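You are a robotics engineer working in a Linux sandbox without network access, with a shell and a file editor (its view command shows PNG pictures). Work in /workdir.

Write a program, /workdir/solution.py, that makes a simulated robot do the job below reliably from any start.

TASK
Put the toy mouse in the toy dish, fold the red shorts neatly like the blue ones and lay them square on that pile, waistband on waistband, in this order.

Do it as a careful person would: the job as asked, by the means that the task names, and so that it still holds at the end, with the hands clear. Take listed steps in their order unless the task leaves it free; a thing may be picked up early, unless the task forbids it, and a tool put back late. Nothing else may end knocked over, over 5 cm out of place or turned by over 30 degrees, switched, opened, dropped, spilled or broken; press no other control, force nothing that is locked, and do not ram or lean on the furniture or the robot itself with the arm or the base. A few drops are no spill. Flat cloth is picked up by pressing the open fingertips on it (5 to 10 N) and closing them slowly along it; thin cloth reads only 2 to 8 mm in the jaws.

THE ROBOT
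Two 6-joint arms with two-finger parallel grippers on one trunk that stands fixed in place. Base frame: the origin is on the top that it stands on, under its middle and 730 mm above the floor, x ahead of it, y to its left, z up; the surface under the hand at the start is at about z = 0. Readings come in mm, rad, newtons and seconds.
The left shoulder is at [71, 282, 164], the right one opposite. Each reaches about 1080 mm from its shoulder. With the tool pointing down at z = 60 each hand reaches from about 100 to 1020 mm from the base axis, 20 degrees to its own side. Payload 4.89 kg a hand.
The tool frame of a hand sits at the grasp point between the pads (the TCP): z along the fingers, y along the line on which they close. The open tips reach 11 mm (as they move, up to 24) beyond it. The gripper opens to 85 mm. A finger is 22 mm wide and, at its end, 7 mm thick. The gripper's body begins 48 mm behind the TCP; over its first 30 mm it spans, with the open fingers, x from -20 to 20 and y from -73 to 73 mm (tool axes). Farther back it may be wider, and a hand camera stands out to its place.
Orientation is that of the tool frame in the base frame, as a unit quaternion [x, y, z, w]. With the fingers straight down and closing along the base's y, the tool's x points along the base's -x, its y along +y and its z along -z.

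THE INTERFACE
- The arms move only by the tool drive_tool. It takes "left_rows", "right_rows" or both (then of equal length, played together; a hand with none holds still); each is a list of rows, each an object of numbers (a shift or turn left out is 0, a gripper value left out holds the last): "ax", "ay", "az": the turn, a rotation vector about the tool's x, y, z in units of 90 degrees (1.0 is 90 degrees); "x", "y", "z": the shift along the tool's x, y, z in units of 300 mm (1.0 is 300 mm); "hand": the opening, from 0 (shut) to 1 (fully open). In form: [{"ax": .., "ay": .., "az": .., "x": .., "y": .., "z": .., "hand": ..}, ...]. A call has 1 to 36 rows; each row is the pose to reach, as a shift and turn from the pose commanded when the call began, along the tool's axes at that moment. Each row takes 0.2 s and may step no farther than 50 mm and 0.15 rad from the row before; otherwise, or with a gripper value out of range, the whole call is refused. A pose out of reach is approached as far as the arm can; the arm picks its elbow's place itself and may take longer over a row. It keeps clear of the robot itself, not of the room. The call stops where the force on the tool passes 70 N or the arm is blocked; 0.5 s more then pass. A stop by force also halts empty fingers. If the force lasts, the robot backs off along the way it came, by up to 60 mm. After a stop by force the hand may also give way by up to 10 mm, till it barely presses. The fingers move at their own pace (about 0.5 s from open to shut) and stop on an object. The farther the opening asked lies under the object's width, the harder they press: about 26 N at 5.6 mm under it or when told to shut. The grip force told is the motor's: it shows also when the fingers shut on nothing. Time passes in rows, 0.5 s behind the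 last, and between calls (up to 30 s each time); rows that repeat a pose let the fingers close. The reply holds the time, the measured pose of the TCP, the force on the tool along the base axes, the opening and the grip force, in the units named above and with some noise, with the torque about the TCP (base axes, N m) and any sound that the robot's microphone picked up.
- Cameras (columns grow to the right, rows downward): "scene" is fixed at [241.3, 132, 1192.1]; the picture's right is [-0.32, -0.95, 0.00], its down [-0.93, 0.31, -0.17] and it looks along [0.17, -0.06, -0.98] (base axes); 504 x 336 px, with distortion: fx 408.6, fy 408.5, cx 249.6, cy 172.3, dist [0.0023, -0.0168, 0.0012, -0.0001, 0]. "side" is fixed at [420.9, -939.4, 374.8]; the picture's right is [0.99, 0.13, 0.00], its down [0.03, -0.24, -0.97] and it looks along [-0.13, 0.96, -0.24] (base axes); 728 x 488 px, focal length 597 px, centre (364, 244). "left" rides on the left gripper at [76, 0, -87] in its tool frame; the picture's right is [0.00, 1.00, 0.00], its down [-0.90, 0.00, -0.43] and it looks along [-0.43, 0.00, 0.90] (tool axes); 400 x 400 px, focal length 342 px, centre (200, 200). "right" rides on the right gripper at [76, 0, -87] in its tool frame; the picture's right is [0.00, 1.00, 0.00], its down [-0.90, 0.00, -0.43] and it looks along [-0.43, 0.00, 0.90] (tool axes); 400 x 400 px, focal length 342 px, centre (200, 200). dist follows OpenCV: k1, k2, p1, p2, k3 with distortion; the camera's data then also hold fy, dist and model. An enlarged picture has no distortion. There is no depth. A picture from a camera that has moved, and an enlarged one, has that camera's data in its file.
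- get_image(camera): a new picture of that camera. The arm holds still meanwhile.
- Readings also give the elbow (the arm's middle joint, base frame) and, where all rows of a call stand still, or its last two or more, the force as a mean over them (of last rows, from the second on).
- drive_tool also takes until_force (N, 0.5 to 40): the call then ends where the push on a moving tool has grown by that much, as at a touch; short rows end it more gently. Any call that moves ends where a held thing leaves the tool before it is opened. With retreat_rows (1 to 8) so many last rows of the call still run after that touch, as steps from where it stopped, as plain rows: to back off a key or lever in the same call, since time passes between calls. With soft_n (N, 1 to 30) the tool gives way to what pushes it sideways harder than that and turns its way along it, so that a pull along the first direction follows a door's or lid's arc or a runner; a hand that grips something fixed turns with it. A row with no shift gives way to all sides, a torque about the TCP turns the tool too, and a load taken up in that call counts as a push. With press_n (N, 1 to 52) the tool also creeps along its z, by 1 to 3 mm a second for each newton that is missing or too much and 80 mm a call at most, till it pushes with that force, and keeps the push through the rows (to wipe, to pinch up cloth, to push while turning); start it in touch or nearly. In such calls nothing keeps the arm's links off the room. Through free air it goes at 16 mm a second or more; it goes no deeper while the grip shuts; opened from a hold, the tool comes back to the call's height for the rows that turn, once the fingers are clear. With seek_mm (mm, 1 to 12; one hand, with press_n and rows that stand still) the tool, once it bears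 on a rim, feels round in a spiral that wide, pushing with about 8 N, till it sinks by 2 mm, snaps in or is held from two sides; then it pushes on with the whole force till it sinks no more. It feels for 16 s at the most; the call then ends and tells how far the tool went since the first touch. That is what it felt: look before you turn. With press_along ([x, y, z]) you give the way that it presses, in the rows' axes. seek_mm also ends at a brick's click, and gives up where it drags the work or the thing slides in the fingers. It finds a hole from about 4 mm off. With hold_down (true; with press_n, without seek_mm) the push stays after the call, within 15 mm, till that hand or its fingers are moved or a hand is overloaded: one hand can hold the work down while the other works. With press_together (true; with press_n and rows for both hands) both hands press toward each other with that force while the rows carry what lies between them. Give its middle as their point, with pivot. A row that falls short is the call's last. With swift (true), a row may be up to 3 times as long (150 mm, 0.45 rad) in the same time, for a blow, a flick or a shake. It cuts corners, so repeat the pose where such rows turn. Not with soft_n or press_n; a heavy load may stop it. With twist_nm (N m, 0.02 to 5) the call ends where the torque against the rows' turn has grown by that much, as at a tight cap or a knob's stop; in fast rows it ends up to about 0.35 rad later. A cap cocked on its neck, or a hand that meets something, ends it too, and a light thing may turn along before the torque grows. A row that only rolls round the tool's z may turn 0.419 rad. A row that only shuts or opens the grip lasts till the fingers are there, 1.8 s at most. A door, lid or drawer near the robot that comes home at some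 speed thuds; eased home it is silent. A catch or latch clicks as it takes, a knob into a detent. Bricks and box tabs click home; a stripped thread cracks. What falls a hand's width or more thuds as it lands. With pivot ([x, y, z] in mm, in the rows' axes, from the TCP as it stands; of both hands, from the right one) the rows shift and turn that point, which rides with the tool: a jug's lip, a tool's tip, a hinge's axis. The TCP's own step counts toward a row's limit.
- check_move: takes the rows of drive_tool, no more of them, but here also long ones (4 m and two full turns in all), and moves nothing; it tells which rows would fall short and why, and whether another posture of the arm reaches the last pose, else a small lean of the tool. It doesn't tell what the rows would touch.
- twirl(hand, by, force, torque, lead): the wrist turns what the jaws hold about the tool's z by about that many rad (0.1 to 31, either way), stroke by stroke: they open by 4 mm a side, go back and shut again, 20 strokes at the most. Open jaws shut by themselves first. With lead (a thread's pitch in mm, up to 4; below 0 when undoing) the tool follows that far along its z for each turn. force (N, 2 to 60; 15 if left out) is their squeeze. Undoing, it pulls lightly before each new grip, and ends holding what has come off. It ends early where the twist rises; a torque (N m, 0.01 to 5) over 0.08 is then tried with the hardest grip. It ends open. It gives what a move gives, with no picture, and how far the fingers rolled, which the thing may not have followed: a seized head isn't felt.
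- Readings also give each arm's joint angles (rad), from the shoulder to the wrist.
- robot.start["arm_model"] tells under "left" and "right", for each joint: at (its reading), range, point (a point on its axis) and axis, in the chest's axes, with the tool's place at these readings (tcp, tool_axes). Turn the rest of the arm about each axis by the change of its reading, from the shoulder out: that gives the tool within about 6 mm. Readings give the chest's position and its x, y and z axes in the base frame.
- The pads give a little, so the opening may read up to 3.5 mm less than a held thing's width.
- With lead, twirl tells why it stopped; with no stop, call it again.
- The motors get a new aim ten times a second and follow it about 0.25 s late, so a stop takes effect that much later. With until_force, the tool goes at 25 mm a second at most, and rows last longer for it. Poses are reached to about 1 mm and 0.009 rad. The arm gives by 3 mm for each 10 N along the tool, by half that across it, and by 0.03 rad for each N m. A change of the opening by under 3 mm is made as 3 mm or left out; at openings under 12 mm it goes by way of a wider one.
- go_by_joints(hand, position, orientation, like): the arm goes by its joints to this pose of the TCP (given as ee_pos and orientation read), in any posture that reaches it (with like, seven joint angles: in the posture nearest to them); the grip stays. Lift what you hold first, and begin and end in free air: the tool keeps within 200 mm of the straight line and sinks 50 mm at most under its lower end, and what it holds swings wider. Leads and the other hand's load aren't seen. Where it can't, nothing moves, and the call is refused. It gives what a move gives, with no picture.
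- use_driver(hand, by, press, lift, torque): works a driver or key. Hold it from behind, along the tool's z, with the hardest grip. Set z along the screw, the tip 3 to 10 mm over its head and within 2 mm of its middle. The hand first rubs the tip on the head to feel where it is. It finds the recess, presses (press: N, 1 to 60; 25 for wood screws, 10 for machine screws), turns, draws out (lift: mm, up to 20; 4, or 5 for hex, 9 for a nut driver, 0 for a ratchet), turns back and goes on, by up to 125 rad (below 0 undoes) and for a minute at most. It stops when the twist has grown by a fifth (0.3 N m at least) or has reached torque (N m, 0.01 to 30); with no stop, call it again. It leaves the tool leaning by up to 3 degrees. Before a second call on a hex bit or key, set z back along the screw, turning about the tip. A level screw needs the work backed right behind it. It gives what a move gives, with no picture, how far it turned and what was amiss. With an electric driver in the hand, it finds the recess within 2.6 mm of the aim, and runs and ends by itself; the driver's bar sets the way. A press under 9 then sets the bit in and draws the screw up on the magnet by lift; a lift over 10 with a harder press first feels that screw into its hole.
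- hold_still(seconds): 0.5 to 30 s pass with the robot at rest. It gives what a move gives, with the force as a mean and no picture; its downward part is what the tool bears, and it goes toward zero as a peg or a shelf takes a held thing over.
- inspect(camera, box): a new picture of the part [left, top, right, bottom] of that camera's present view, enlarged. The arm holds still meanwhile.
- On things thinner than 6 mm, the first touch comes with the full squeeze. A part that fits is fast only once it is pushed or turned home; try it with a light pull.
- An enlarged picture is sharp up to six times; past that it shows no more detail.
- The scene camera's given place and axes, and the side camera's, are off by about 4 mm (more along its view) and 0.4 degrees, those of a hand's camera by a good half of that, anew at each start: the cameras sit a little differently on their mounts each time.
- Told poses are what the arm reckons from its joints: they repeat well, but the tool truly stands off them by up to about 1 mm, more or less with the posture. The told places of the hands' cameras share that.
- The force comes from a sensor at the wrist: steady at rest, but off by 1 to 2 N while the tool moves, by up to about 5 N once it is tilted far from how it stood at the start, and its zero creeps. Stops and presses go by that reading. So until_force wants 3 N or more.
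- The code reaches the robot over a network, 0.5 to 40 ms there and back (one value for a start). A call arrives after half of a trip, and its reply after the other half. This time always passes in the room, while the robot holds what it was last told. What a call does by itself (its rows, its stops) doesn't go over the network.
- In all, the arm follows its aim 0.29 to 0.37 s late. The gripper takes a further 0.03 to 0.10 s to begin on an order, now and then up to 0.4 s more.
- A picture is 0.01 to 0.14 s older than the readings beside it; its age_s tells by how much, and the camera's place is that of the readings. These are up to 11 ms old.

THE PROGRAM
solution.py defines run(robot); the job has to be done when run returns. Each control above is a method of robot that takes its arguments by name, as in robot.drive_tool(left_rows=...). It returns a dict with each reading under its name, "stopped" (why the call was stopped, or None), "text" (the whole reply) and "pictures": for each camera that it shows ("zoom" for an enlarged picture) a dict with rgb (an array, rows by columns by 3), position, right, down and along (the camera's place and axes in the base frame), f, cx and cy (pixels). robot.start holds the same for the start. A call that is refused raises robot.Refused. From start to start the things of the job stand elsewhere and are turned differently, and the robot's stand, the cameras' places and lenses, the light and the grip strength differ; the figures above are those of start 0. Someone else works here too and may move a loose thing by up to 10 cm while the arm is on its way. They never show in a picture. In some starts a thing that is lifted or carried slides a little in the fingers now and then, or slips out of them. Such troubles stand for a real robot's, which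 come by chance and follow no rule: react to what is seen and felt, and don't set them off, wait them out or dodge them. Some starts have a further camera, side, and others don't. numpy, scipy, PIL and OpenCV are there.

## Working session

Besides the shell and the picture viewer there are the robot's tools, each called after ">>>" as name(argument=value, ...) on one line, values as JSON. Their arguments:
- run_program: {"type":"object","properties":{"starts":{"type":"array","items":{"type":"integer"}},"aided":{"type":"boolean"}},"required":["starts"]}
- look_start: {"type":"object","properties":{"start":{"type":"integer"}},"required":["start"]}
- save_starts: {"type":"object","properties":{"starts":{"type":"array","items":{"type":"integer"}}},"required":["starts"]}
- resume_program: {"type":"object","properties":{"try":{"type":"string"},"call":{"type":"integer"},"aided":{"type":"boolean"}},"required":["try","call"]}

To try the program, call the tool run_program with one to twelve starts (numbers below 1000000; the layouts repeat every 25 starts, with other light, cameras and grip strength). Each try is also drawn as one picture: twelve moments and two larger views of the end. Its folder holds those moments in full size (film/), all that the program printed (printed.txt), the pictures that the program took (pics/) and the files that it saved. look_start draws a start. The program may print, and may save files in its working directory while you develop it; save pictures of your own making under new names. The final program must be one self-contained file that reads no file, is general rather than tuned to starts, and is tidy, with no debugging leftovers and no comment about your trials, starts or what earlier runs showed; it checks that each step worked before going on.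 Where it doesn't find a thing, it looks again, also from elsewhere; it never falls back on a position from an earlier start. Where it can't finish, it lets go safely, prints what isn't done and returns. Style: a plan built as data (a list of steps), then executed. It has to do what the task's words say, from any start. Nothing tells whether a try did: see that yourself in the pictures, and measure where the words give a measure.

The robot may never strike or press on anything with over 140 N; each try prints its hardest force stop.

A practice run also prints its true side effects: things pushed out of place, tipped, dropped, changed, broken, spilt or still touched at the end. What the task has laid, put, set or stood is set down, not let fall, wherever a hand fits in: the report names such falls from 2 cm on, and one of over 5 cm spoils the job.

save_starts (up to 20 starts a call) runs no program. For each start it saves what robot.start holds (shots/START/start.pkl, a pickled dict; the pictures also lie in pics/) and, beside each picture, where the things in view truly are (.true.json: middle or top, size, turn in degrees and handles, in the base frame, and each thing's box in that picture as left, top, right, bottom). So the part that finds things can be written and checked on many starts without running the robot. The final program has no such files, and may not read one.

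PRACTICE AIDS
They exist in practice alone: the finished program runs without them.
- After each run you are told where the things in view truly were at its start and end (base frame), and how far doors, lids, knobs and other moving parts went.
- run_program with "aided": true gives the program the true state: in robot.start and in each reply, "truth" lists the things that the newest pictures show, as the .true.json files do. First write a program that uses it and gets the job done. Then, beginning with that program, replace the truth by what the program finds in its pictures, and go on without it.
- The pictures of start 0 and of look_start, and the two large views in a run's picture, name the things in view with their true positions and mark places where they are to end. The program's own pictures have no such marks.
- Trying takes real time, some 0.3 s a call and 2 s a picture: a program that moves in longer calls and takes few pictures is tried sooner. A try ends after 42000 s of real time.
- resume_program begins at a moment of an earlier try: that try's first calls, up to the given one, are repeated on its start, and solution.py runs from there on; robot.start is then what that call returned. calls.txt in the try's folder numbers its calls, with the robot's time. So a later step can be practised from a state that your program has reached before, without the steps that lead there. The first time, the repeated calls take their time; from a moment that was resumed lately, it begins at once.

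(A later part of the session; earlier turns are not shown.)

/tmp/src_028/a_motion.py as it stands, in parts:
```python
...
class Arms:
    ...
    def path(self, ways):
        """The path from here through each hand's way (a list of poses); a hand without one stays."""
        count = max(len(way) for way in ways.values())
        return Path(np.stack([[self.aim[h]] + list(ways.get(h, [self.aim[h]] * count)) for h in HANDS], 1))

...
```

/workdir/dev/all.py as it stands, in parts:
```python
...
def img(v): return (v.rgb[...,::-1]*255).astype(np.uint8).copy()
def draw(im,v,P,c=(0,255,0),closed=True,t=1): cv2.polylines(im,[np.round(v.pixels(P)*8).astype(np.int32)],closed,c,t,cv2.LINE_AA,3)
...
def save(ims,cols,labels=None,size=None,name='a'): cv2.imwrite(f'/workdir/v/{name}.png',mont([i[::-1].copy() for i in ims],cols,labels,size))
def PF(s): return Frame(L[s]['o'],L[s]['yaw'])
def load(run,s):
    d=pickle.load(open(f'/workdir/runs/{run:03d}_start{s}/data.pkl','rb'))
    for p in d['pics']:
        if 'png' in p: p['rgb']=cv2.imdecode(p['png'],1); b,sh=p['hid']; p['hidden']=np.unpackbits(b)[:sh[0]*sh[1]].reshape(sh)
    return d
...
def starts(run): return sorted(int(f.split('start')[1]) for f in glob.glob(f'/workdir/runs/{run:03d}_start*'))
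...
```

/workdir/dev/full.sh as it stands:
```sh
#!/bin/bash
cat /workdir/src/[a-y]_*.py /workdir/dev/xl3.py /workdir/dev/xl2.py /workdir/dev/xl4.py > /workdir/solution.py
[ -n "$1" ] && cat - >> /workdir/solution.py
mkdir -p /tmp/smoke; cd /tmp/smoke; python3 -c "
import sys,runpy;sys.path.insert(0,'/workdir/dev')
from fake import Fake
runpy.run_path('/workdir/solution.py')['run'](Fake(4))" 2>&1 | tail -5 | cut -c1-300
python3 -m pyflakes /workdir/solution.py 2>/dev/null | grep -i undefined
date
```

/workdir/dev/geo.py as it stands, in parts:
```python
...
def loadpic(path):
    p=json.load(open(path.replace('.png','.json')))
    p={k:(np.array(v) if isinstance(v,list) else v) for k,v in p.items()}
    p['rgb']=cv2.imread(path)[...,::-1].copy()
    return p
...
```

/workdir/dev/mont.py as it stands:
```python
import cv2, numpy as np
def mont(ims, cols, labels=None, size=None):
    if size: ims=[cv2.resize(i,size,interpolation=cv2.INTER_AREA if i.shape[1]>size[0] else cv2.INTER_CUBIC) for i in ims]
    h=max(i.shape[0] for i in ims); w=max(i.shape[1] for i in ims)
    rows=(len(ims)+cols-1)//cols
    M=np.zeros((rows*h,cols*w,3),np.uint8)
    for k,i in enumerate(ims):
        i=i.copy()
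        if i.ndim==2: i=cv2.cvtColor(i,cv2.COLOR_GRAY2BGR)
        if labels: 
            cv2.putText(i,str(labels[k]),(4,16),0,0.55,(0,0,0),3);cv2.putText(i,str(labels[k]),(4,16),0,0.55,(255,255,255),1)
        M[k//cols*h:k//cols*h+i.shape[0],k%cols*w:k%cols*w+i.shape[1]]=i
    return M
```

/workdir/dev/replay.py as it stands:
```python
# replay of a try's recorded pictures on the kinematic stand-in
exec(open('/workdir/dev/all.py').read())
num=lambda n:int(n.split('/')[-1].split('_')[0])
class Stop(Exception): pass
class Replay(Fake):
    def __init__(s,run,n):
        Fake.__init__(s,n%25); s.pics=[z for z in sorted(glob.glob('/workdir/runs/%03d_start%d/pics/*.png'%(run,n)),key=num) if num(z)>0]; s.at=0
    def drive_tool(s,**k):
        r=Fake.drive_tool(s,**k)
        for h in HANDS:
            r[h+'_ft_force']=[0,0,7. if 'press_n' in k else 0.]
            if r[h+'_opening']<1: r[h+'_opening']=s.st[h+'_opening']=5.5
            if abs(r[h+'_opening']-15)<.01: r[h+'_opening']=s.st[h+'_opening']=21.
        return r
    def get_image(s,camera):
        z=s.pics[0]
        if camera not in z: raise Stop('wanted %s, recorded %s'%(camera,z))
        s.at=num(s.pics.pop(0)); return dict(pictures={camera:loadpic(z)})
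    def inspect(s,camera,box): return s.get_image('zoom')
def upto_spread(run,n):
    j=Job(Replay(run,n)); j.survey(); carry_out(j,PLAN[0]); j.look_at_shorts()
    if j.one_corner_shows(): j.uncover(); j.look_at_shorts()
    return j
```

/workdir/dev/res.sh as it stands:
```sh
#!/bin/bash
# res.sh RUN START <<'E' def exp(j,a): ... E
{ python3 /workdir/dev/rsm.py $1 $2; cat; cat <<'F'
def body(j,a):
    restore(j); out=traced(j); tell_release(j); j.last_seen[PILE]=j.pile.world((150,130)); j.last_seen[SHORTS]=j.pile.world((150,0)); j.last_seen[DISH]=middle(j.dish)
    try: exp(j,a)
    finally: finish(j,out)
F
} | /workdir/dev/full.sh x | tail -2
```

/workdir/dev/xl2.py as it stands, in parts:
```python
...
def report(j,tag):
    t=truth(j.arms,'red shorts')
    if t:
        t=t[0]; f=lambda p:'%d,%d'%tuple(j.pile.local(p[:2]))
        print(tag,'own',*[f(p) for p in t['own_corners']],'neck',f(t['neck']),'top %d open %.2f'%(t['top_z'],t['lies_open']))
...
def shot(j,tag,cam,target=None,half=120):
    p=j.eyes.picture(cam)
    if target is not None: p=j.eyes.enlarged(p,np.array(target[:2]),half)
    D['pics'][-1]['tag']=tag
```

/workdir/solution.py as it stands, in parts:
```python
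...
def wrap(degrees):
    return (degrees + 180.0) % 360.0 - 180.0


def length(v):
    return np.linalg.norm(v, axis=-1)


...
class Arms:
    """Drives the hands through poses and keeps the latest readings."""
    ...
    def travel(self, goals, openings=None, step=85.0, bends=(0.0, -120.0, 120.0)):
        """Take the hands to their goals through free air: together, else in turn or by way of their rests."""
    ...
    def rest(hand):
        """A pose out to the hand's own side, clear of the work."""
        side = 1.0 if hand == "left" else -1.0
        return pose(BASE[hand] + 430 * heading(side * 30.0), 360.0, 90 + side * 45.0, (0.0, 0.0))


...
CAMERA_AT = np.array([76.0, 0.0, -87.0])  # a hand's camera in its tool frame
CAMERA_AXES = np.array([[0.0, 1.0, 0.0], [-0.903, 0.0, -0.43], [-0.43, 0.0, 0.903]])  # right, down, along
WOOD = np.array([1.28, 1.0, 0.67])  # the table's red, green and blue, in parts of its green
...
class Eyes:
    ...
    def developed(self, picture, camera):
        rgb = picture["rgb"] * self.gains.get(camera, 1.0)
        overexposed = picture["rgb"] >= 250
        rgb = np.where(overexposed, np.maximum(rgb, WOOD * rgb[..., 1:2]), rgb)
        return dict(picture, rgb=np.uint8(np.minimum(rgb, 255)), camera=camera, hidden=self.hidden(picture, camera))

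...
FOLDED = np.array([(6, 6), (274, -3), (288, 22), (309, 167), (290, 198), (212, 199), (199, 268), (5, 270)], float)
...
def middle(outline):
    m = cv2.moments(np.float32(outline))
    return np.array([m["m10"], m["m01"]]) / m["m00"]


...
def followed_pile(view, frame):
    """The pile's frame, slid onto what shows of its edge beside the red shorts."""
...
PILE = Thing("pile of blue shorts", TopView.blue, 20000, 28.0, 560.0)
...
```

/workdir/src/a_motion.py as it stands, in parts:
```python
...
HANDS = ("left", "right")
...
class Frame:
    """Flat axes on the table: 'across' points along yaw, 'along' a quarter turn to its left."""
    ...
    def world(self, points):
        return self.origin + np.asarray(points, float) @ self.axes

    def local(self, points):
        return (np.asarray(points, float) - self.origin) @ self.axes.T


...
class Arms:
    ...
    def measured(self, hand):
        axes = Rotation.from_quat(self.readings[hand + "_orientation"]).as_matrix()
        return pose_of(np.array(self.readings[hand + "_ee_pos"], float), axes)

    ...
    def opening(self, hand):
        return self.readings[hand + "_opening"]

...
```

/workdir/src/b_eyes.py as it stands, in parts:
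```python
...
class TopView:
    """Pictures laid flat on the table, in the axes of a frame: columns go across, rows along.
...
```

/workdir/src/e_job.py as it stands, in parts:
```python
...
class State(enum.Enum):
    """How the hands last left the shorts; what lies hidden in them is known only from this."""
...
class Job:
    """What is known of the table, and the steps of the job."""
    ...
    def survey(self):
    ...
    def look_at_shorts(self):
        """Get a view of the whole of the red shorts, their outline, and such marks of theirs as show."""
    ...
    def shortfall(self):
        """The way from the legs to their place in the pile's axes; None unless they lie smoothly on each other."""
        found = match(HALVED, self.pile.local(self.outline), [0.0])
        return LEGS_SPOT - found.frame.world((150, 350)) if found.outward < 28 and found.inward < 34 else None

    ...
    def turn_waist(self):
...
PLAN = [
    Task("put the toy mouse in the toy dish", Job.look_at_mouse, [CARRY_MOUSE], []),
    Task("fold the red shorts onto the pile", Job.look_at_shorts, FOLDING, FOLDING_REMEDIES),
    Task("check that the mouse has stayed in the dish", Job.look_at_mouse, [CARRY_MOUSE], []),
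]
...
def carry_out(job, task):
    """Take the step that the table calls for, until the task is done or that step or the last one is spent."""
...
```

View /workdir/v/a.png

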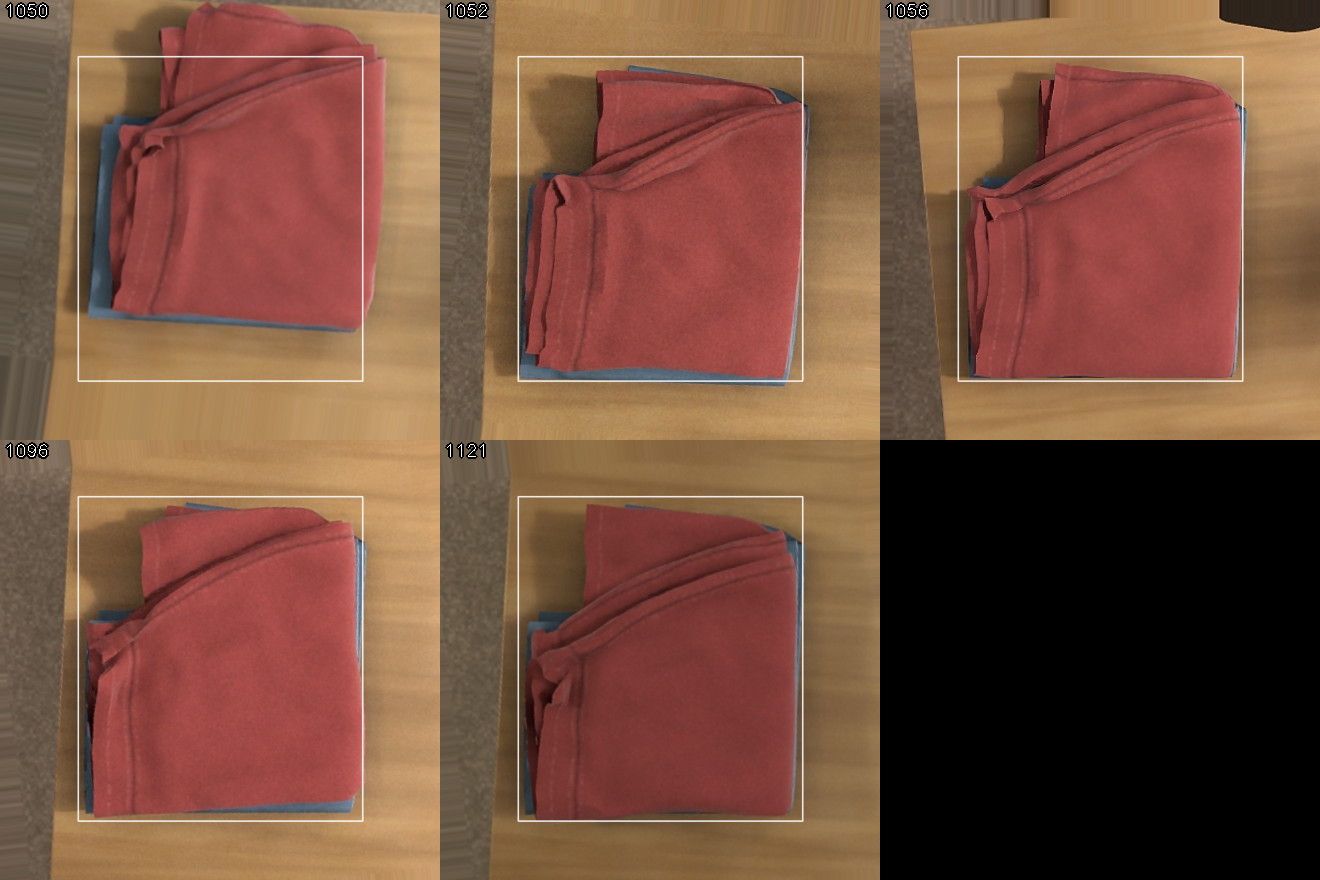

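```bash
cd /workdir && python3 dev/judge.py 6 71 72 73 | awk '{print $2%25, $0}' | sort -n | cut -c1-100; cat > dev/rsm2.py <<'E'
# rsm2.py RUN START : prints python that restores the job's knowledge, from the pictures of a clean try
exec(open('/workdir/dev/replay.py').read())
j=Job(Replay(int(sys.argv[1]),int(sys.argv[2]))); j.survey()
try: carry_out(j,PLAN[0]); j.look_at_shorts()
except Stop: pass
print("def restore(j):\n    j.pile=j.pile_before=Frame(%s,%.2f); j.dish=np.array(%s); j.table=np.array(%s)"%(np.round(j.pile.origin,1).tolist(),j.pile.yaw,j.dish.round(1).tolist(),j.table.round(1).tolist()))
print("    j.eyes.gains={%s}"%','.join("'%s':np.array(%s)"%(k,v.round(3).tolist()) for k,v in j.eyes.gains.items()))
E
sed 's/rsm.py/rsm2.py/' dev/res.sh > dev/res2.sh; chmod +x dev/res2.sh dev/full.sh
dev/res2.sh 75 1050 <<'E'
def exp(j,a):
    j.state=State.HALVED; j.look_at_shorts(); print('pile',j.pile.origin,j.pile.yaw,'short',j.shortfall()); report(j,'halved')
    rel=j.pincher.release
    def release(h,*k,**kk):
        shot(j,'rel','scene',j.pile.world((150,100)),330); report(j,'before release %s'%h); print([np.r_[j.pile.local(a.measured(x)[:2]),a.measured(x)[2:]] for x in HANDS],[a.opening(x) for x in HANDS]); rel(h,*k,**kk)
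        shot(j,'rel','scene',j.pile.world((150,100)),330); report(j,'after')
    j.pincher.release=release
    j.turn_waist(); j.look_at_shorts(); report(j,'end')
E
```

```text
0 71 1000 r 4..311 w 11..285 size 307 x 274 band r 5..198 turn 1.7 crease 0.00
1 71 1001 r 8..308 w 15..286 size 300 x 271 band r 12..201 turn -0.1 crease 0.00
2 71 1002 r 7..315 w 8..279 size 308 x 271 band r 7..197 turn 1.3 crease 0.00
3 71 1003 r -2..321 w 15..285 size 323 x 270 band r -2..196 turn 4.1 crease 0.00
3 73 1028 r 3..314 w 11..278 size 311 x 267 band r 3..191 turn 0.7 crease 0.00
4 71 1004 r -2..300 w 4..279 size 302 x 275 band r 4..189 turn -0.0 crease 0.00
4 73 1029 r -5..308 w 10..281 size 313 x 271 band r 5..204 turn -0.1 crease 0.00
5 71 1005 r -0..310 w 5..279 size 310 x 274 band r 3..193 turn 0.6 crease 0.00
6 71 1006 r 2..309 w 3..272 size 307 x 269 band r 9..202 turn 0.9 crease 0.01
7 71 1007 r 14..313 w 8..281 size 299 x 273 band r 16..202 turn 0.3 crease 0.00
8 71 1008 r 2..306 w 5..279 size 304 x 274 band r 4..199 turn -0.3 crease 0.00
9 71 1009 r 6..315 w 4..281 size 309 x 277 band r 6..194 turn 1.7 crease 0.00
10 71 1010 r 1..312 w 8..281 size 311 x 273 band r 1..191 turn 1.2 crease 0.00
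10 73 1035 r 0..305 w 8..278 size 305 x 270 band r 0..190 turn 1.4 crease 0.00
11 71 1011 r 7..310 w 13..288 size 303 x 275 band r 10..201 turn -0.3 crease 0.00
12 72 1012 r -14..291 w -4..274 size 305 x 278 band r 1..186 turn -0.8 crease 0.02
12 73 1037 r 2..300 w 0..270 size 298 x 270 band r 3..193 turn 1.4 crease 0.00
13 72 1013 r 2..309 w 3..277 size 307 x 274 band r 3..191 turn 0.6 crease 0.00
14 72 1014 r 8..312 w 3..269 size 304 x 266 band r 9..197 turn 0.8 crease 0.01
15 72 1015 r 13..326 w 6..274 size 313 x 268 band r 13..202 turn 5.4 crease 0.01
15 73 1040 r -5..312 w -2..273 size 317 x 275 band r -4..195 turn 2.3 crease 0.01
16 72 1016 r 4..314 w 6..278 size 310 x 272 band r 4..196 turn 2.9 crease 0.00
17 72 1017 r 10..314 w 8..282 size 304 x 274 band r 11..200 turn 0.7 crease 0.00
18 72 1018 r 3..312 w 9..286 size 309 x 277 band r 7..184 turn 0.3 crease 0.00
18 73 1043 r -1..310 w 11..283 size 311 x 272 band r 1..186 turn 0.0 crease 0.00
19 72 1019 r -0..320 w -3..275 size 320 x 278 band r 3..194 turn 1.2 crease 0.00
19 73 1044 r 2..307 w -0..269 size 305 x 269 band r 7..201 turn 0.2 crease 0.00
20 72 1020 r 4..312 w -7..262 size 308 x 269 band r 4..201 turn 1.9 crease 0.01
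20 73 1045 r 1..304 w 10..278 size 303 x 268 band r 3..191 turn 0.3 crease 0.00
21 72 1021 r -1..309 w -4..271 size 310 x 275 band r -1..187 turn 1.5 crease 0.00
21 73 1046 no shorts on the pile
22 72 1022 r 6..314 w -0..271 size 308 x 271 band r 6..197 turn 0.6 crease 0.05
22 73 1047 r 3..306 w -3..258 size 303 x 261 band r 3..194 turn 2.8 crease 0.00
23 72 1023 r 10..319 w -18..268 size 309 x 286 band r 28..219 turn -2.1 crease 0.00
23 73 1048 r 7..308 w -2..272 size 301 x 274 band r 9..196 turn 0.6 crease 0.02
24 73 1024 r 6..312 w -4..262 size 306 x 266 band r 7..204 turn 0.8 crease 0.00
real 2 s
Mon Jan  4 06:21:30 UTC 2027
```

>>> resume_program(try="075_start1050", call=126, aided=true)

```text
start 1050: the program ran to its end; ended at 285 s after 43 calls; force stops 0; side effects: none; picture: runs/076_start1050/film.png
truly, at the start (base frame, mm): toy mouse middle [810.0, 319.0, 45.0], turned 82.0 degrees; toy dish top [243.0, -255.0, 4.0], turned 23.0 degrees; red shorts middle [377.0, 170.0, 34.0], its own corners (two of the hem, then the upper outer ends) [[398.0, 128.0, 1.0], [492.0, 218.0, 1.0], [425.0, 297.0, 5.0], [295.0, 224.0, 2.0]], the middle of its top edge [422.0, 234.0, 1.0], 18% lying open; folded blue shorts middle [780.0, 346.0, 24.0], turned -41.0 degrees; folded blue shorts middle [776.0, 325.0, 8.0], turned -44.0 degrees; toy dish middle [243.0, -255.0, 15.0], turned 23.0 degrees
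truly, at the end (base frame, mm): toy mouse middle [242.0, -250.0, 17.0], turned -162.0 degrees; toy dish top [243.0, -255.0, 4.0], turned 23.0 degrees; red shorts middle [750.0, 345.0, 42.0], its own corners (two of the hem, then the upper outer ends) [[919.0, 301.0, 34.0], [911.0, 301.0, 47.0], [878.0, 421.0, 34.0], [864.0, 403.0, 52.0]], the middle of its top edge [759.0, 522.0, 46.0], 30% lying open
pile [569.  352.9] -41.48 short [ 3.9 16.6]
halved own 296,194 289,188 178,-253 180,-249 neck 0,-254 top 62 open 0.48
before release ['right'] own 296,192 289,186 167,115 136,103 neck 49,108 top 114 open 0.28
[array([ 44. , 100.5,  71.7, 108.1,  10.8, -12. ]), array([159.2,  98.9,  74.6, -11.7,  10.3,  30.6])] [4.8, 6.8]
after own 296,192 289,186 181,147 167,114 neck 49,107 top 98 open 0.29
before release ['left'] own 296,192 290,187 190,245 184,231 neck 41,253 top 71 open 0.29
[array([ 35.7, 246. ,  43.7, 107.9,   7.2,  -8. ]), array([185. ,   8.8, 204.4, -12. ,   6.6,  18.9])] [4.8, 31.5]
after own 296,192 290,187 190,246 184,231 neck 34,253 top 69 open 0.29
end own 296,192 290,187 186,255 187,232 neck 30,252 top 66 open 0.30
(l4.8 r6.8) [4.8 6.8] [4.8 6.8]
L0 r -1..311 w -21..253 t284
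real 1799 s
```

```bash
cd /workdir; ps aux --sort=-%cpu | head -3 | cut -c1-150; cut -c1-210 runs/076_start1050/log.txt | grep -v '^red' | head -34; cat > /tmp/v.py <<'E'
exec(open('/workdir/dev/all.py').read())
d=load(76,1050); P=Frame(*d['pile']); ims=[];lab=[]
for p in d['pics']:
    if 'glance' in p['by']: ims.append(p['rgb'][::-1,:,::-1].copy())
    else:
        v=TopView([p],Frame(P.world((150,100 if ims else -30)),P.yaw-90),250,42.0,500/440); im=img(v); draw(im,v,P.world([(0,0),(317,0),(317,278),(0,278)]),(255,255,255)); ims.append(im)
    lab.append(str(p['call']))
save(ims,4,lab,(440,440))
E
python3 /tmp/v.py
```

```text
USER       PID %CPU %MEM    VSZ   RSS TTY      STAT START   TIME COMMAND
root         1  0.3  0.3  65860 13840 ?        S<Ll Jan03   4:58 /process_api --firecracker-init --addr 0.0.0.0:2024 --max-ws-buffer-size 32768 --bloc
1 t224.4(1169) travel<look<seek  | l [665, 240, 567, -50, 19, 16] F[1.2 0.8 0.4] o85.2 | r [432, -635, 360, 45, 0, 0] F[-0.3  0.1  0.5] o32.5
2 t225.3(1170) grip<look<seek  | l [665, 240, 567, -50, 20, 16] F[1.1 1.  0.4] o85.2 | r [432, -635, 360, 45, 0, 0] F[-0.3 -0.1  0.5] o32.5
3 t225.3(1171) picture<wrapped<look  | l [665, 240, 567, -50, 20, 16] F[1.1 1.  0.4] o85.2 | r [432, -635, 360, 45, 0, 0] F[-0.3 -0.1  0.5] o32.5
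4 t230.2(1178) travel<take<turn_by_the_ends  | l [407, 167, 111, -32, 8, -6] F[-1.   0.4  1. ] o44.0 | r [552, 60, 109, 128, -6, 7] F[-0.2  0.7  1.6] o64.5
5 t233.5(1183) approach<take<turn_by_the_ends  | l [408, 167, 48, -32, 8, -6] F[-0.4  0.   0.8] o44.0 | r [552, 61, 43, 128, -6, 7] F[0.1 1.5 0.8] o64.5
6 t235.8(1194) approach<take<turn_by_the_ends  | l [409, 166, 6, -32, 9, -6] F[-0.7  0.5  0.9] o44.0 | r [552, 63, 5, 128, -6, 9] F[-0.9  1.2  0.8] o64.5
7 t235.8(1195) picture<wrapped<glance  | l [409, 166, 6, -32, 9, -6] F[-0.7  0.5  0.9] o44.0 | r [552, 63, 5, 128, -6, 9] F[-0.9  1.2  0.8] o64.5
8 t235.8(1196) picture<wrapped<glance  | l [409, 166, 6, -32, 9, -6] F[-0.7  0.5  0.9] o44.0 | r [552, 63, 5, 128, -6, 9] F[-0.9  1.2  0.8] o64.5
9 t236.9(1213) pinch<pinched<take  | l [410, 165, 3, -32, 9, -6] F[-1.1  0.5  0.8] o44.0 | r [551, 63, 1, 128, -6, 8] F[-0.9  0.7  4.8] o64.8
10 t238.0(1230) pinch<pinched<take  | l [410, 165, 3, -32, 9, -5] F[-2.6  0.8  8.7] o44.5 | r [551, 63, 1, 128, -6, 8] F[-0.8 -0.1  6. ] o64.8
11 t240.1(1266) pinch<pinched<take  | l [419, 160, 4, -32, 9, -6] F[-2.1  0.8  7.1] o16.5 | r [540, 77, 4, 128, -6, 8] F[ 1.  -1.4  7.8] o15.2
12 t241.6(1293) pinch<pinched<take  | l [425, 156, 27, -32, 9, -6] F[-0.5  0.7  0.1] o4.8 | r [535, 83, 26, 128, -6, 9] F[ 0.4  0.7 -0.2] o6.8
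13 t244.5(1342) carry<carried<turn_by_the_ends  | l [553, 268, 173, 38, 12, -10] F[-1.1 -0.1 -0.3] o4.8 | r [627, 199, 174, 58, -9, 14] F[-0.5  0.7  0.4] o6.8
14 t247.8(1408) carry<carried<turn_by_the_ends  | l [669, 399, 72, 108, 11, -12] F[-1.  -0.5  0.5] o4.8 | r [754, 322, 75, -12, 10, 31] F[-1.4 -0.6  3.6] o6.8
15 t247.8(1410) picture<wrapped<shot  | l [669, 399, 72, 108, 11, -12] F[-1.  -0.5  0.5] o4.8 | r [754, 322, 75, -12, 10, 31] F[-1.4 -0.6  3.6] o6.8
16 t247.8(1411) enlarged<wrapped<shot  | l [669, 399, 72, 108, 11, -12] F[-1.  -0.5  0.5] o4.8 | r [754, 322, 75, -12, 10, 31] F[-1.4 -0.6  3.6] o6.8
RELEASE ['right'] [4.8, 6.8] span 116
17 t249.0(1430) grip<release<release  | l [668, 399, 72, 108, 11, -12] F[-1.1 -0.2  0.5] o4.8 | r [754, 322, 75, -12, 10, 31] F[-0.7  0.1  3.9] o31.5
18 t250.5(1453) release<release<release  | l [668, 399, 72, 108, 11, -12] F[-1.  -0.3  0.4] o4.8 | r [753, 282, 145, -12, 10, 28] F[-0.5  0.5  3.9] o31.5
19 t250.5(1455) picture<wrapped<shot  | l [668, 399, 72, 108, 11, -12] F[-1.  -0.3  0.4] o4.8 | r [753, 282, 145, -12, 10, 28] F[-0.5  0.5  3.9] o31.5
20 t250.5(1456) enlarged<wrapped<shot  | l [668, 399, 72, 108, 11, -12] F[-1.  -0.3  0.4] o4.8 | r [753, 282, 145, -12, 10, 28] F[-0.5  0.5  3.9] o31.5
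21 t252.5(1490) turn_by_the_ends<turn_waist<exp  | l [759, 514, 44, 108, 7, -8] F[-1.8 -1.7  2.5] o4.8 | r [713, 237, 204, -12, 7, 19] F[-0.5  0.5  1.7] o31.5
22 t252.5(1492) picture<wrapped<shot  | l [759, 514, 44, 108, 7, -8] F[-1.8 -1.7  2.5] o4.8 | r [713, 237, 204, -12, 7, 19] F[-0.5  0.5  1.7] o31.5
23 t252.5(1493) enlarged<wrapped<shot  | l [759, 514, 44, 108, 7, -8] F[-1.8 -1.7  2.5] o4.8 | r [713, 237, 204, -12, 7, 19] F[-0.5  0.5  1.7] o31.5
RELEASE ['left'] [4.8, 31.5] span 279
24 t253.7(1507) grip<release<release  | l [759, 514, 44, 108, 7, -8] F[-1.   0.   0.7] o32.0 | r [713, 237, 204, -12, 7, 19] F[-0.8  0.4  1.5] o31.5
25 t255.0(1522) release<release<release  | l [759, 513, 113, 108, 6, -8] F[-0.6  0.3  0.2] o32.0 | r [713, 237, 204, -12, 7, 19] F[-0.7  0.5  1.3] o31.5
26 t255.0(1522) picture<wrapped<shot  | l [759, 513, 113, 108, 6, -8] F[-0.6  0.3  0.2] o32.0 | r [713, 237, 204, -12, 7, 19] F[-0.7  0.5  1.3] o31.5
27 t255.0(1523) enlarged<wrapped<shot  | l [759, 513, 113, 108, 6, -8] F[-0.6  0.3  0.2] o32.0 | r [713, 237, 204, -12, 7, 19] F[-0.7  0.5  1.3] o31.5
28 t259.8(1530) travel<press_fold<turn_waist  | l [770, 217, 138, -41, 0, 0] F[0.  0.3 0.2] o60.0 | r [430, -636, 354, 45, 0, 0] F[0.3 0.3 0.2] o31.5
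29 t261.2(1537) press_fold<turn_waist<exp  | l [769, 216, 57, -41, 0, 0] F[0.2 0.4 0.4] o60.0 | r [430, -636, 354, 45, 0, 0] F[-0.4  0.3 -0.2] o31.5
30 t263.3(1568) press_fold<turn_waist<exp stopped in row 5 (left hand): the force on the tool changed  | l [770, 217, 36, -41, 0, 0] F[ 0.2 -0.4  3.2] o60.5 | r [430, -636, 354, 45, 0, 0] F[-0.4  0.4 -0.5] o31.
31 t265.4(1588) press_fold<turn_waist<exp  | l [693, 275, 61, -41, 0, 0] F[-0.3  0.2  0.7] o60.0 | r [430, -636, 354, 45, 0, 0] F[-0.3  0.   0. ] o31.5
32 t267.4(1624) press_fold<turn_waist<exp stopped in row 5 (left hand): the force on the tool changed  | l [694, 275, 38, -41, 0, 0] F[-0.4 -0.1  3.5] o60.0 | r [430, -636, 354, 45, 0, 0] F[-0.3  0.4 -0.1] o31.
```

View /workdir/v/a.png

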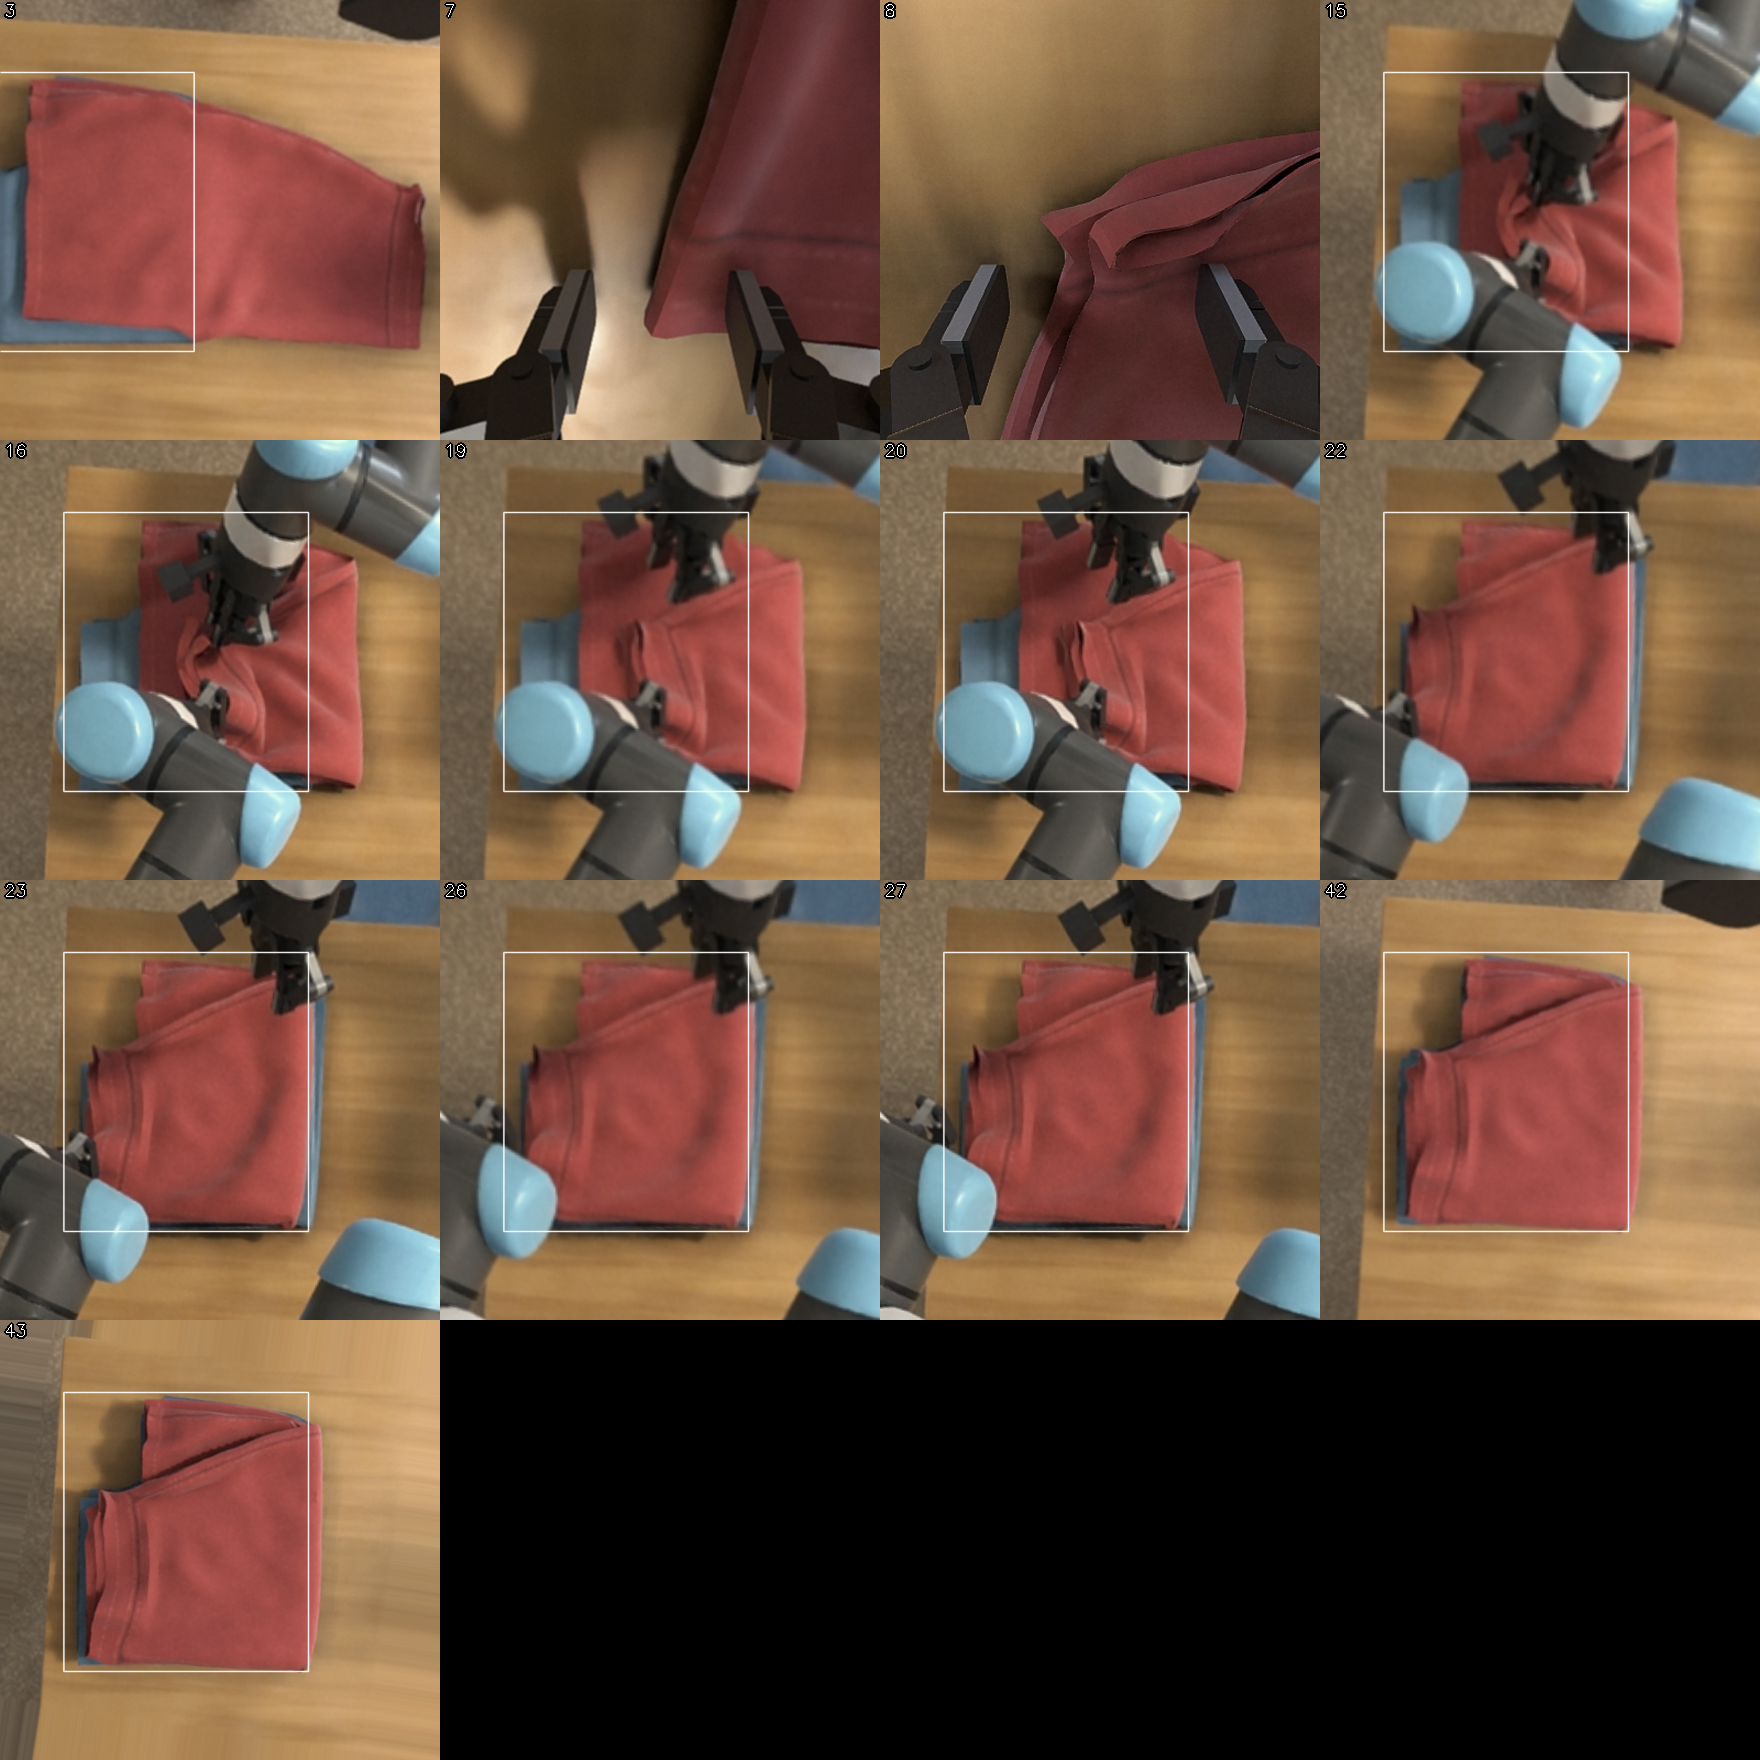

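```bash
cd /workdir && cat src/[a-y]_*.py > solution.py; cat > dev/pchk.py <<'E'
# pile frame at the survey and at the check before draping, against the truth; and the legs' place after draping
exec(open('/workdir/dev/replay.py').read())
R=[]
for run in (71,72,73,75):
  for n in starts(run):
    j=Job(Replay(run,n))
    try: j.survey()
    except Stop as e: print(n,e); continue
    T=PF(n%25); c=middle(FOLDED); err=lambda f:np.r_[T.local(f.world(c))-c,wrap(f.yaw-T.yaw)]
    first=j.pile; centre=first.world(c); s1=j.arms.robot.at
    for z in j.arms.robot.pics:
        if num(z)<90 or 'zoom' in z or 'scene' in z: continue
        p=loadpic(z); hit=p['position'][:2]-np.asarray(p['along'])[:2]*p['position'][2]/p['along'][2]
        if 470<p['position'][2]<580 and length(hit-centre)<40: break
    else: continue
    cam=z.split('_')[-1][:-4]; rgb=p['rgb']*j.eyes.gains[cam]; rgb=np.where(p['rgb']>=250,np.maximum(rgb,WOOD*rgb[...,1:2]),rgb)
    axes=np.stack([p['right'],p['down'],p['along']],1)@CAMERA_AXES
    j.arms.travel({h:Arms.rest(h) for h in HANDS})
    j.arms.readings.update({cam+'_ee_pos':p['position']-axes@CAMERA_AT,cam+'_orientation':Rotation.from_matrix(axes).as_quat(),cam+'_opening':85.})
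    p=j.eyes.developed(p,cam); v=TopView([p],Frame(centre,0),270,PILE.height); f=followed_pile(v,first)
    print(run,n,'L%d'%(n%25),'survey',err(first),'check',err(f),cam,'same' if f is first else '',flush=True)
    R.append((n,p,first.origin,first.yaw))
pickle.dump(R,open('/tmp/pchk.pkl','wb'))
E
python3 dev/pchk.py
```

```text
71 1000 L0 survey [-0.9 -1.   0.6] check [1.1 3.  0.5] left 
71 1001 L1 survey [ 0.5 -1.  -0.3] check [ 0.3  2.3 -0.2] left 
71 1002 L2 survey [2.  0.9 0.3] check [-0.9  0.7  0.3] left 
71 1003 L3 survey [-0.7 -3.   0.3] check [3.6 2.2 0.4] left 
71 1004 L4 survey [-3.7  1.7 -0.3] check [-1.2  1.8  0.1] left 
71 1005 L5 survey [-1.9 -1.4 -0.1] check [-0.7  3.2  0.2] left 
71 1006 L6 survey [-0.5 -0.6 -0.1] check [0.4 0.5 0.1] left 
71 1007 L7 survey [ 4.  -1.   0.2] check [4.1 1.4 0.4] left 
71 1008 L8 survey [-4.1  0.9 -0. ] check [-1.6  1.  -0.1] left 
71 1009 L9 survey [-0.3  2.6 -0.2] check [-0.2 -1.2 -0.2] left 
71 1010 L10 survey [-3.8 -1.9  0.6] check [-3.1 -2.1  0. ] left 
71 1011 L11 survey [ 3.2 -2.6 -0.6] check [ 1.   3.1 -0.7] left 
72 1012 L12 survey [2.4 0.3 0.1] check [-2.8 -3.1  0.1] left 
72 1013 L13 survey [ 0.1  1.6 -0.3] check [-1.1  1.3 -0.3] left 
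72 1014 L14 survey [ 0.6 -2.9 -0.5] check [ 0.3 -0.9 -0.6] left 
72 1015 L15 survey [-1.   0.8  0.1] check [1.5 2.5 0.4] left 
72 1016 L16 survey [ 0.4  0.1 -0.3] check [-0.1  3.5  0.1] left 
72 1017 L17 survey [ 2.7 -4.5 -0.6] check [ 3.  -3.2 -0.6] left 
72 1018 L18 survey [-0.8  0.4 -0. ] check [-1.8  0.6 -0.1] left 
72 1019 L19 survey [-0.7  0.9  0.3] check [-0.6  0.7  0.3] left 
72 1020 L20 survey [-1.7  0.2  0. ] check [-1.5 -0.1  0.2] left 
72 1021 L21 survey [-5.3  1.7  0. ] check [-0.5 -2.3 -0. ] left 
72 1022 L22 survey [-0.5  1.6  0.1] check [-0.2  1.7  0.1] left 
72 1023 L23 survey [ 2.6 -3.9 -0.6] check [ 2.5 -3.6 -0.6] left 
73 1024 L24 survey [ 0.7 -1.9 -0.2] check [ 0.8 -1.5 -0.1] left 
73 1028 L3 survey [ 3.  -1.5 -0.2] check [3.7 1.  0. ] left 
73 1029 L4 survey [-2.1  0.2 -0.2] check [-2.2  1.3 -0. ] left 
73 1035 L10 survey [-2.6  0.2  0.4] check [-2.7  0.   0.4] left 
73 1037 L12 survey [ 0.8 -0.7  0. ] check [-0.6  1.5  0.1] left 
73 1040 L15 survey [0.6 4.5 0.3] check [-3.3  3.3  0.3] left 
73 1043 L18 survey [ 0.3  0.5 -0.2] check [-0.8  4.5 -0.4] left 
73 1044 L19 survey [-0.2 -2.1  0.3] check [-0.5 -2.1  0.3] left 
73 1045 L20 survey [-1.2  2.9  0.1] check [-2.3  1.5  0.1] left 
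73 1046 L21 survey [ 3.3 -2.7 -0.1] check [ 1.4 -0.6  0. ] left 
73 1047 L22 survey [-1.6  0.1  0.3] check [-1.4  0.2  0.3] left 
73 1048 L23 survey [ 0.6 -1.8 -0.4] check [ 0.4 -1.6 -0.3] left 
75 1050 L0 survey [-3.5  3.8  0.5] check [-5.2  0.8  0.3] left 
75 1052 L2 survey [-0.8  1.8  0.4] check [-5.3  2.3 -1.6] left 
75 1056 L6 survey [ 2.1  2.4 -0.1] check [-3.8 -2.8 -0.1] left 
75 1071 L21 survey [-1.1  0.5 -0.2] check [-0.4 -0.  -0.2] left 
75 1096 L21 survey [-2.1 -2.5 -0.3] check [-2.3  1.9 -0.2] left 
75 1121 L21 survey [-2.2 -3.8 -0.5] check [-3.5  1.5 -0.4] left 
```

```bash
cd /workdir && for f in runs/0[5-7]*/printed.txt; do grep -o 'drape \(([^)]*) \)*[a-z_]*' $f | sed "s|^|$(echo $f | cut -d/ -f2 | sed 's/_start/:/') |"; done | awk '{print $3, $NF, $1}' | sort | awk '{printf "%s>%s ", $1, $2}' | fold -w 200; echo; ls runs/075_start1071/pics/*.png | sed 's/.*\///' | tr '\n' ' ' | cut -c1-900; python3 - <<'E'
import sys,glob;sys.path.insert(0,'dev')
from mont import *
ims=[];lab=[]
for r in ('075_start1071','075_start1096','075_start1121','072_start1021'):
    fs=sorted(glob.glob('runs/%s/pics/*.png'%r)); n=lambda f:int(f.split('/')[-1][:3])
    pairs=[(a,b) for a,b in zip(fs,fs[1:]) if n(a)>0 and n(b)==n(a)+1 and 'left' in a and 'right' in b]
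    for f in pairs[1]: ims.append(cv2.imread(f)); lab.append(r[-4:]+':'+str(n(f)))
cv2.imwrite('v/a.png',mont(ims,4,lab))
E
```

```text
(l0.0>drape (l3.5>draw_lup (l3.5>turn_w (l3.5>turn_w (l3.5>turn_w (l3.6>turn_w (l3.6>turn_w (l3.6>turn_w (l3.6>turn_w (l3.7>draw_lup (l3.7>turn_w (l3.7>turn_w (l3.7>turn_w (l3.8>turn_w (l3.8>turn_w (l
3.8>turn_w (l3.9>turn_w (l3.9>turn_w (l3.9>turn_w (l4.0>draw_lup (l4.0>turn_w (l4.0>turn_w (l4.0>turn_w (l4.0>turn_w (l4.0>turn_w (l4.0>turn_w (l4.0>turn_w (l4.0>turn_w (l4.0>turn_w (l4.1>draw_lup (l4
.1>turn_w (l4.1>turn_w (l4.1>turn_w (l4.1>turn_w (l4.1>turn_w (l4.1>turn_w (l4.1>turn_w (l4.1>turn_w (l4.1>turn_w (l4.2>turn_w (l4.3>draw_lup (l4.3>turn_w (l4.4>turn_w (l4.4>turn_w (l4.7>draw_l (l4.7>
turn_w (l4.8>turn_w (l4.8>turn_w (l4.8>turn_w (l4.8>turn_w (l4.9>turn_w (l5.1>turn_w (l5.1>turn_w (l5.1>turn_w (l5.2>drape_ (l5.3>turn_w (l5.5>draw_lup (l5.5>turn_w (l6.0>turn_w (l6.1>turn_w (l6.4>dra
w_lup (l6.4>turn_w 
000_left.png 000_right.png 000_scene.png 000_side.png 003_left.png 007_right.png 009_scene.png 010_scene.png 013_left.png 017_left.png 020_left.png 024_left.png 033_left.png 042_left.png 045_left.png 049_left.png 050_zoom.png 055_left.png 066_left.png 067_zoom.png 071_right.png 076_left.png 077_right.png 098_left.png 101_left.png 104_left.png 108_right.png 113_left.png 114_right.png 133_left.png 137_right.png 140_left.png 143_right.png 148_left.png 159_left.png 162_right.png 166_right.png 169_right.png 172_left.png 177_left.png 178_right.png 200_left.png 203_left.png 206_left.png 211_left.png 212_right.png 235_left.png 238_left.png 241_left.png 244_left.png 247_left.png 252_left.png 253_right.png 278_left.png 282_left.png 285_left.png 288_left.png 292_right.png 297_left.png 298_right.png 312_left.png 316_right.png 321_left.png 322_right.png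 345_left.png 348_left.png 352_right.png 357_lef
```

View /workdir/v/a.png

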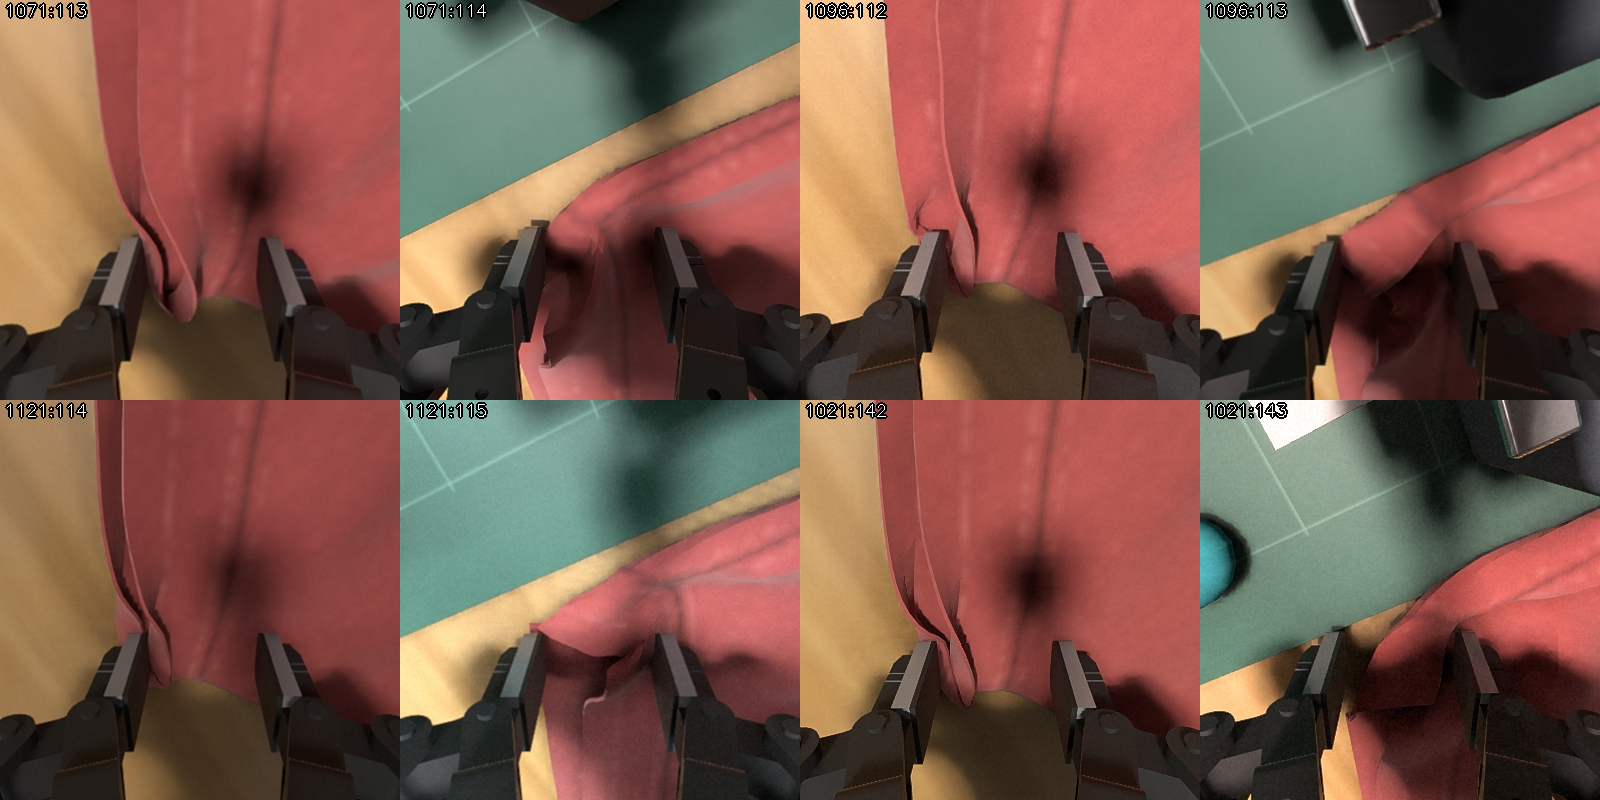

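```bash
cd /workdir && python3 - <<'E'
import sys,glob;sys.path.insert(0,'dev')
from mont import *
ims=[];lab=[]
for r in ('075_start1071','075_start1096','075_start1121','072_start1021'):
    fs=sorted(glob.glob('runs/%s/pics/*.png'%r)); n=lambda f:int(f.split('/')[-1][:3])
    pairs=[(a,b) for a,b in zip(fs,fs[1:]) if n(a)>0 and n(b)==n(a)+1 and 'left' in a and 'right' in b]
    for f in pairs[2][:1]: ims.append(cv2.imread(f)); lab.append(r[-4:]+':'+str(n(f)))
cv2.imwrite('v/b.png',mont(ims,4,lab))
E
python3 dev/seq.py 4 75:1071:98-98 75:1071:101-101 75:1096:97-101 >/dev/null; python3 -c "
import cv2,numpy as np
a=cv2.imread('v/a.png');b=cv2.imread('v/b.png');a=cv2.resize(a,None,fx=b.shape[1]/a.shape[1],fy=b.shape[1]/a.shape[1]);cv2.imwrite('v/a.png',np.vstack([b,a[:,:b.shape[1]]]))"
```

```text
(no output)
```

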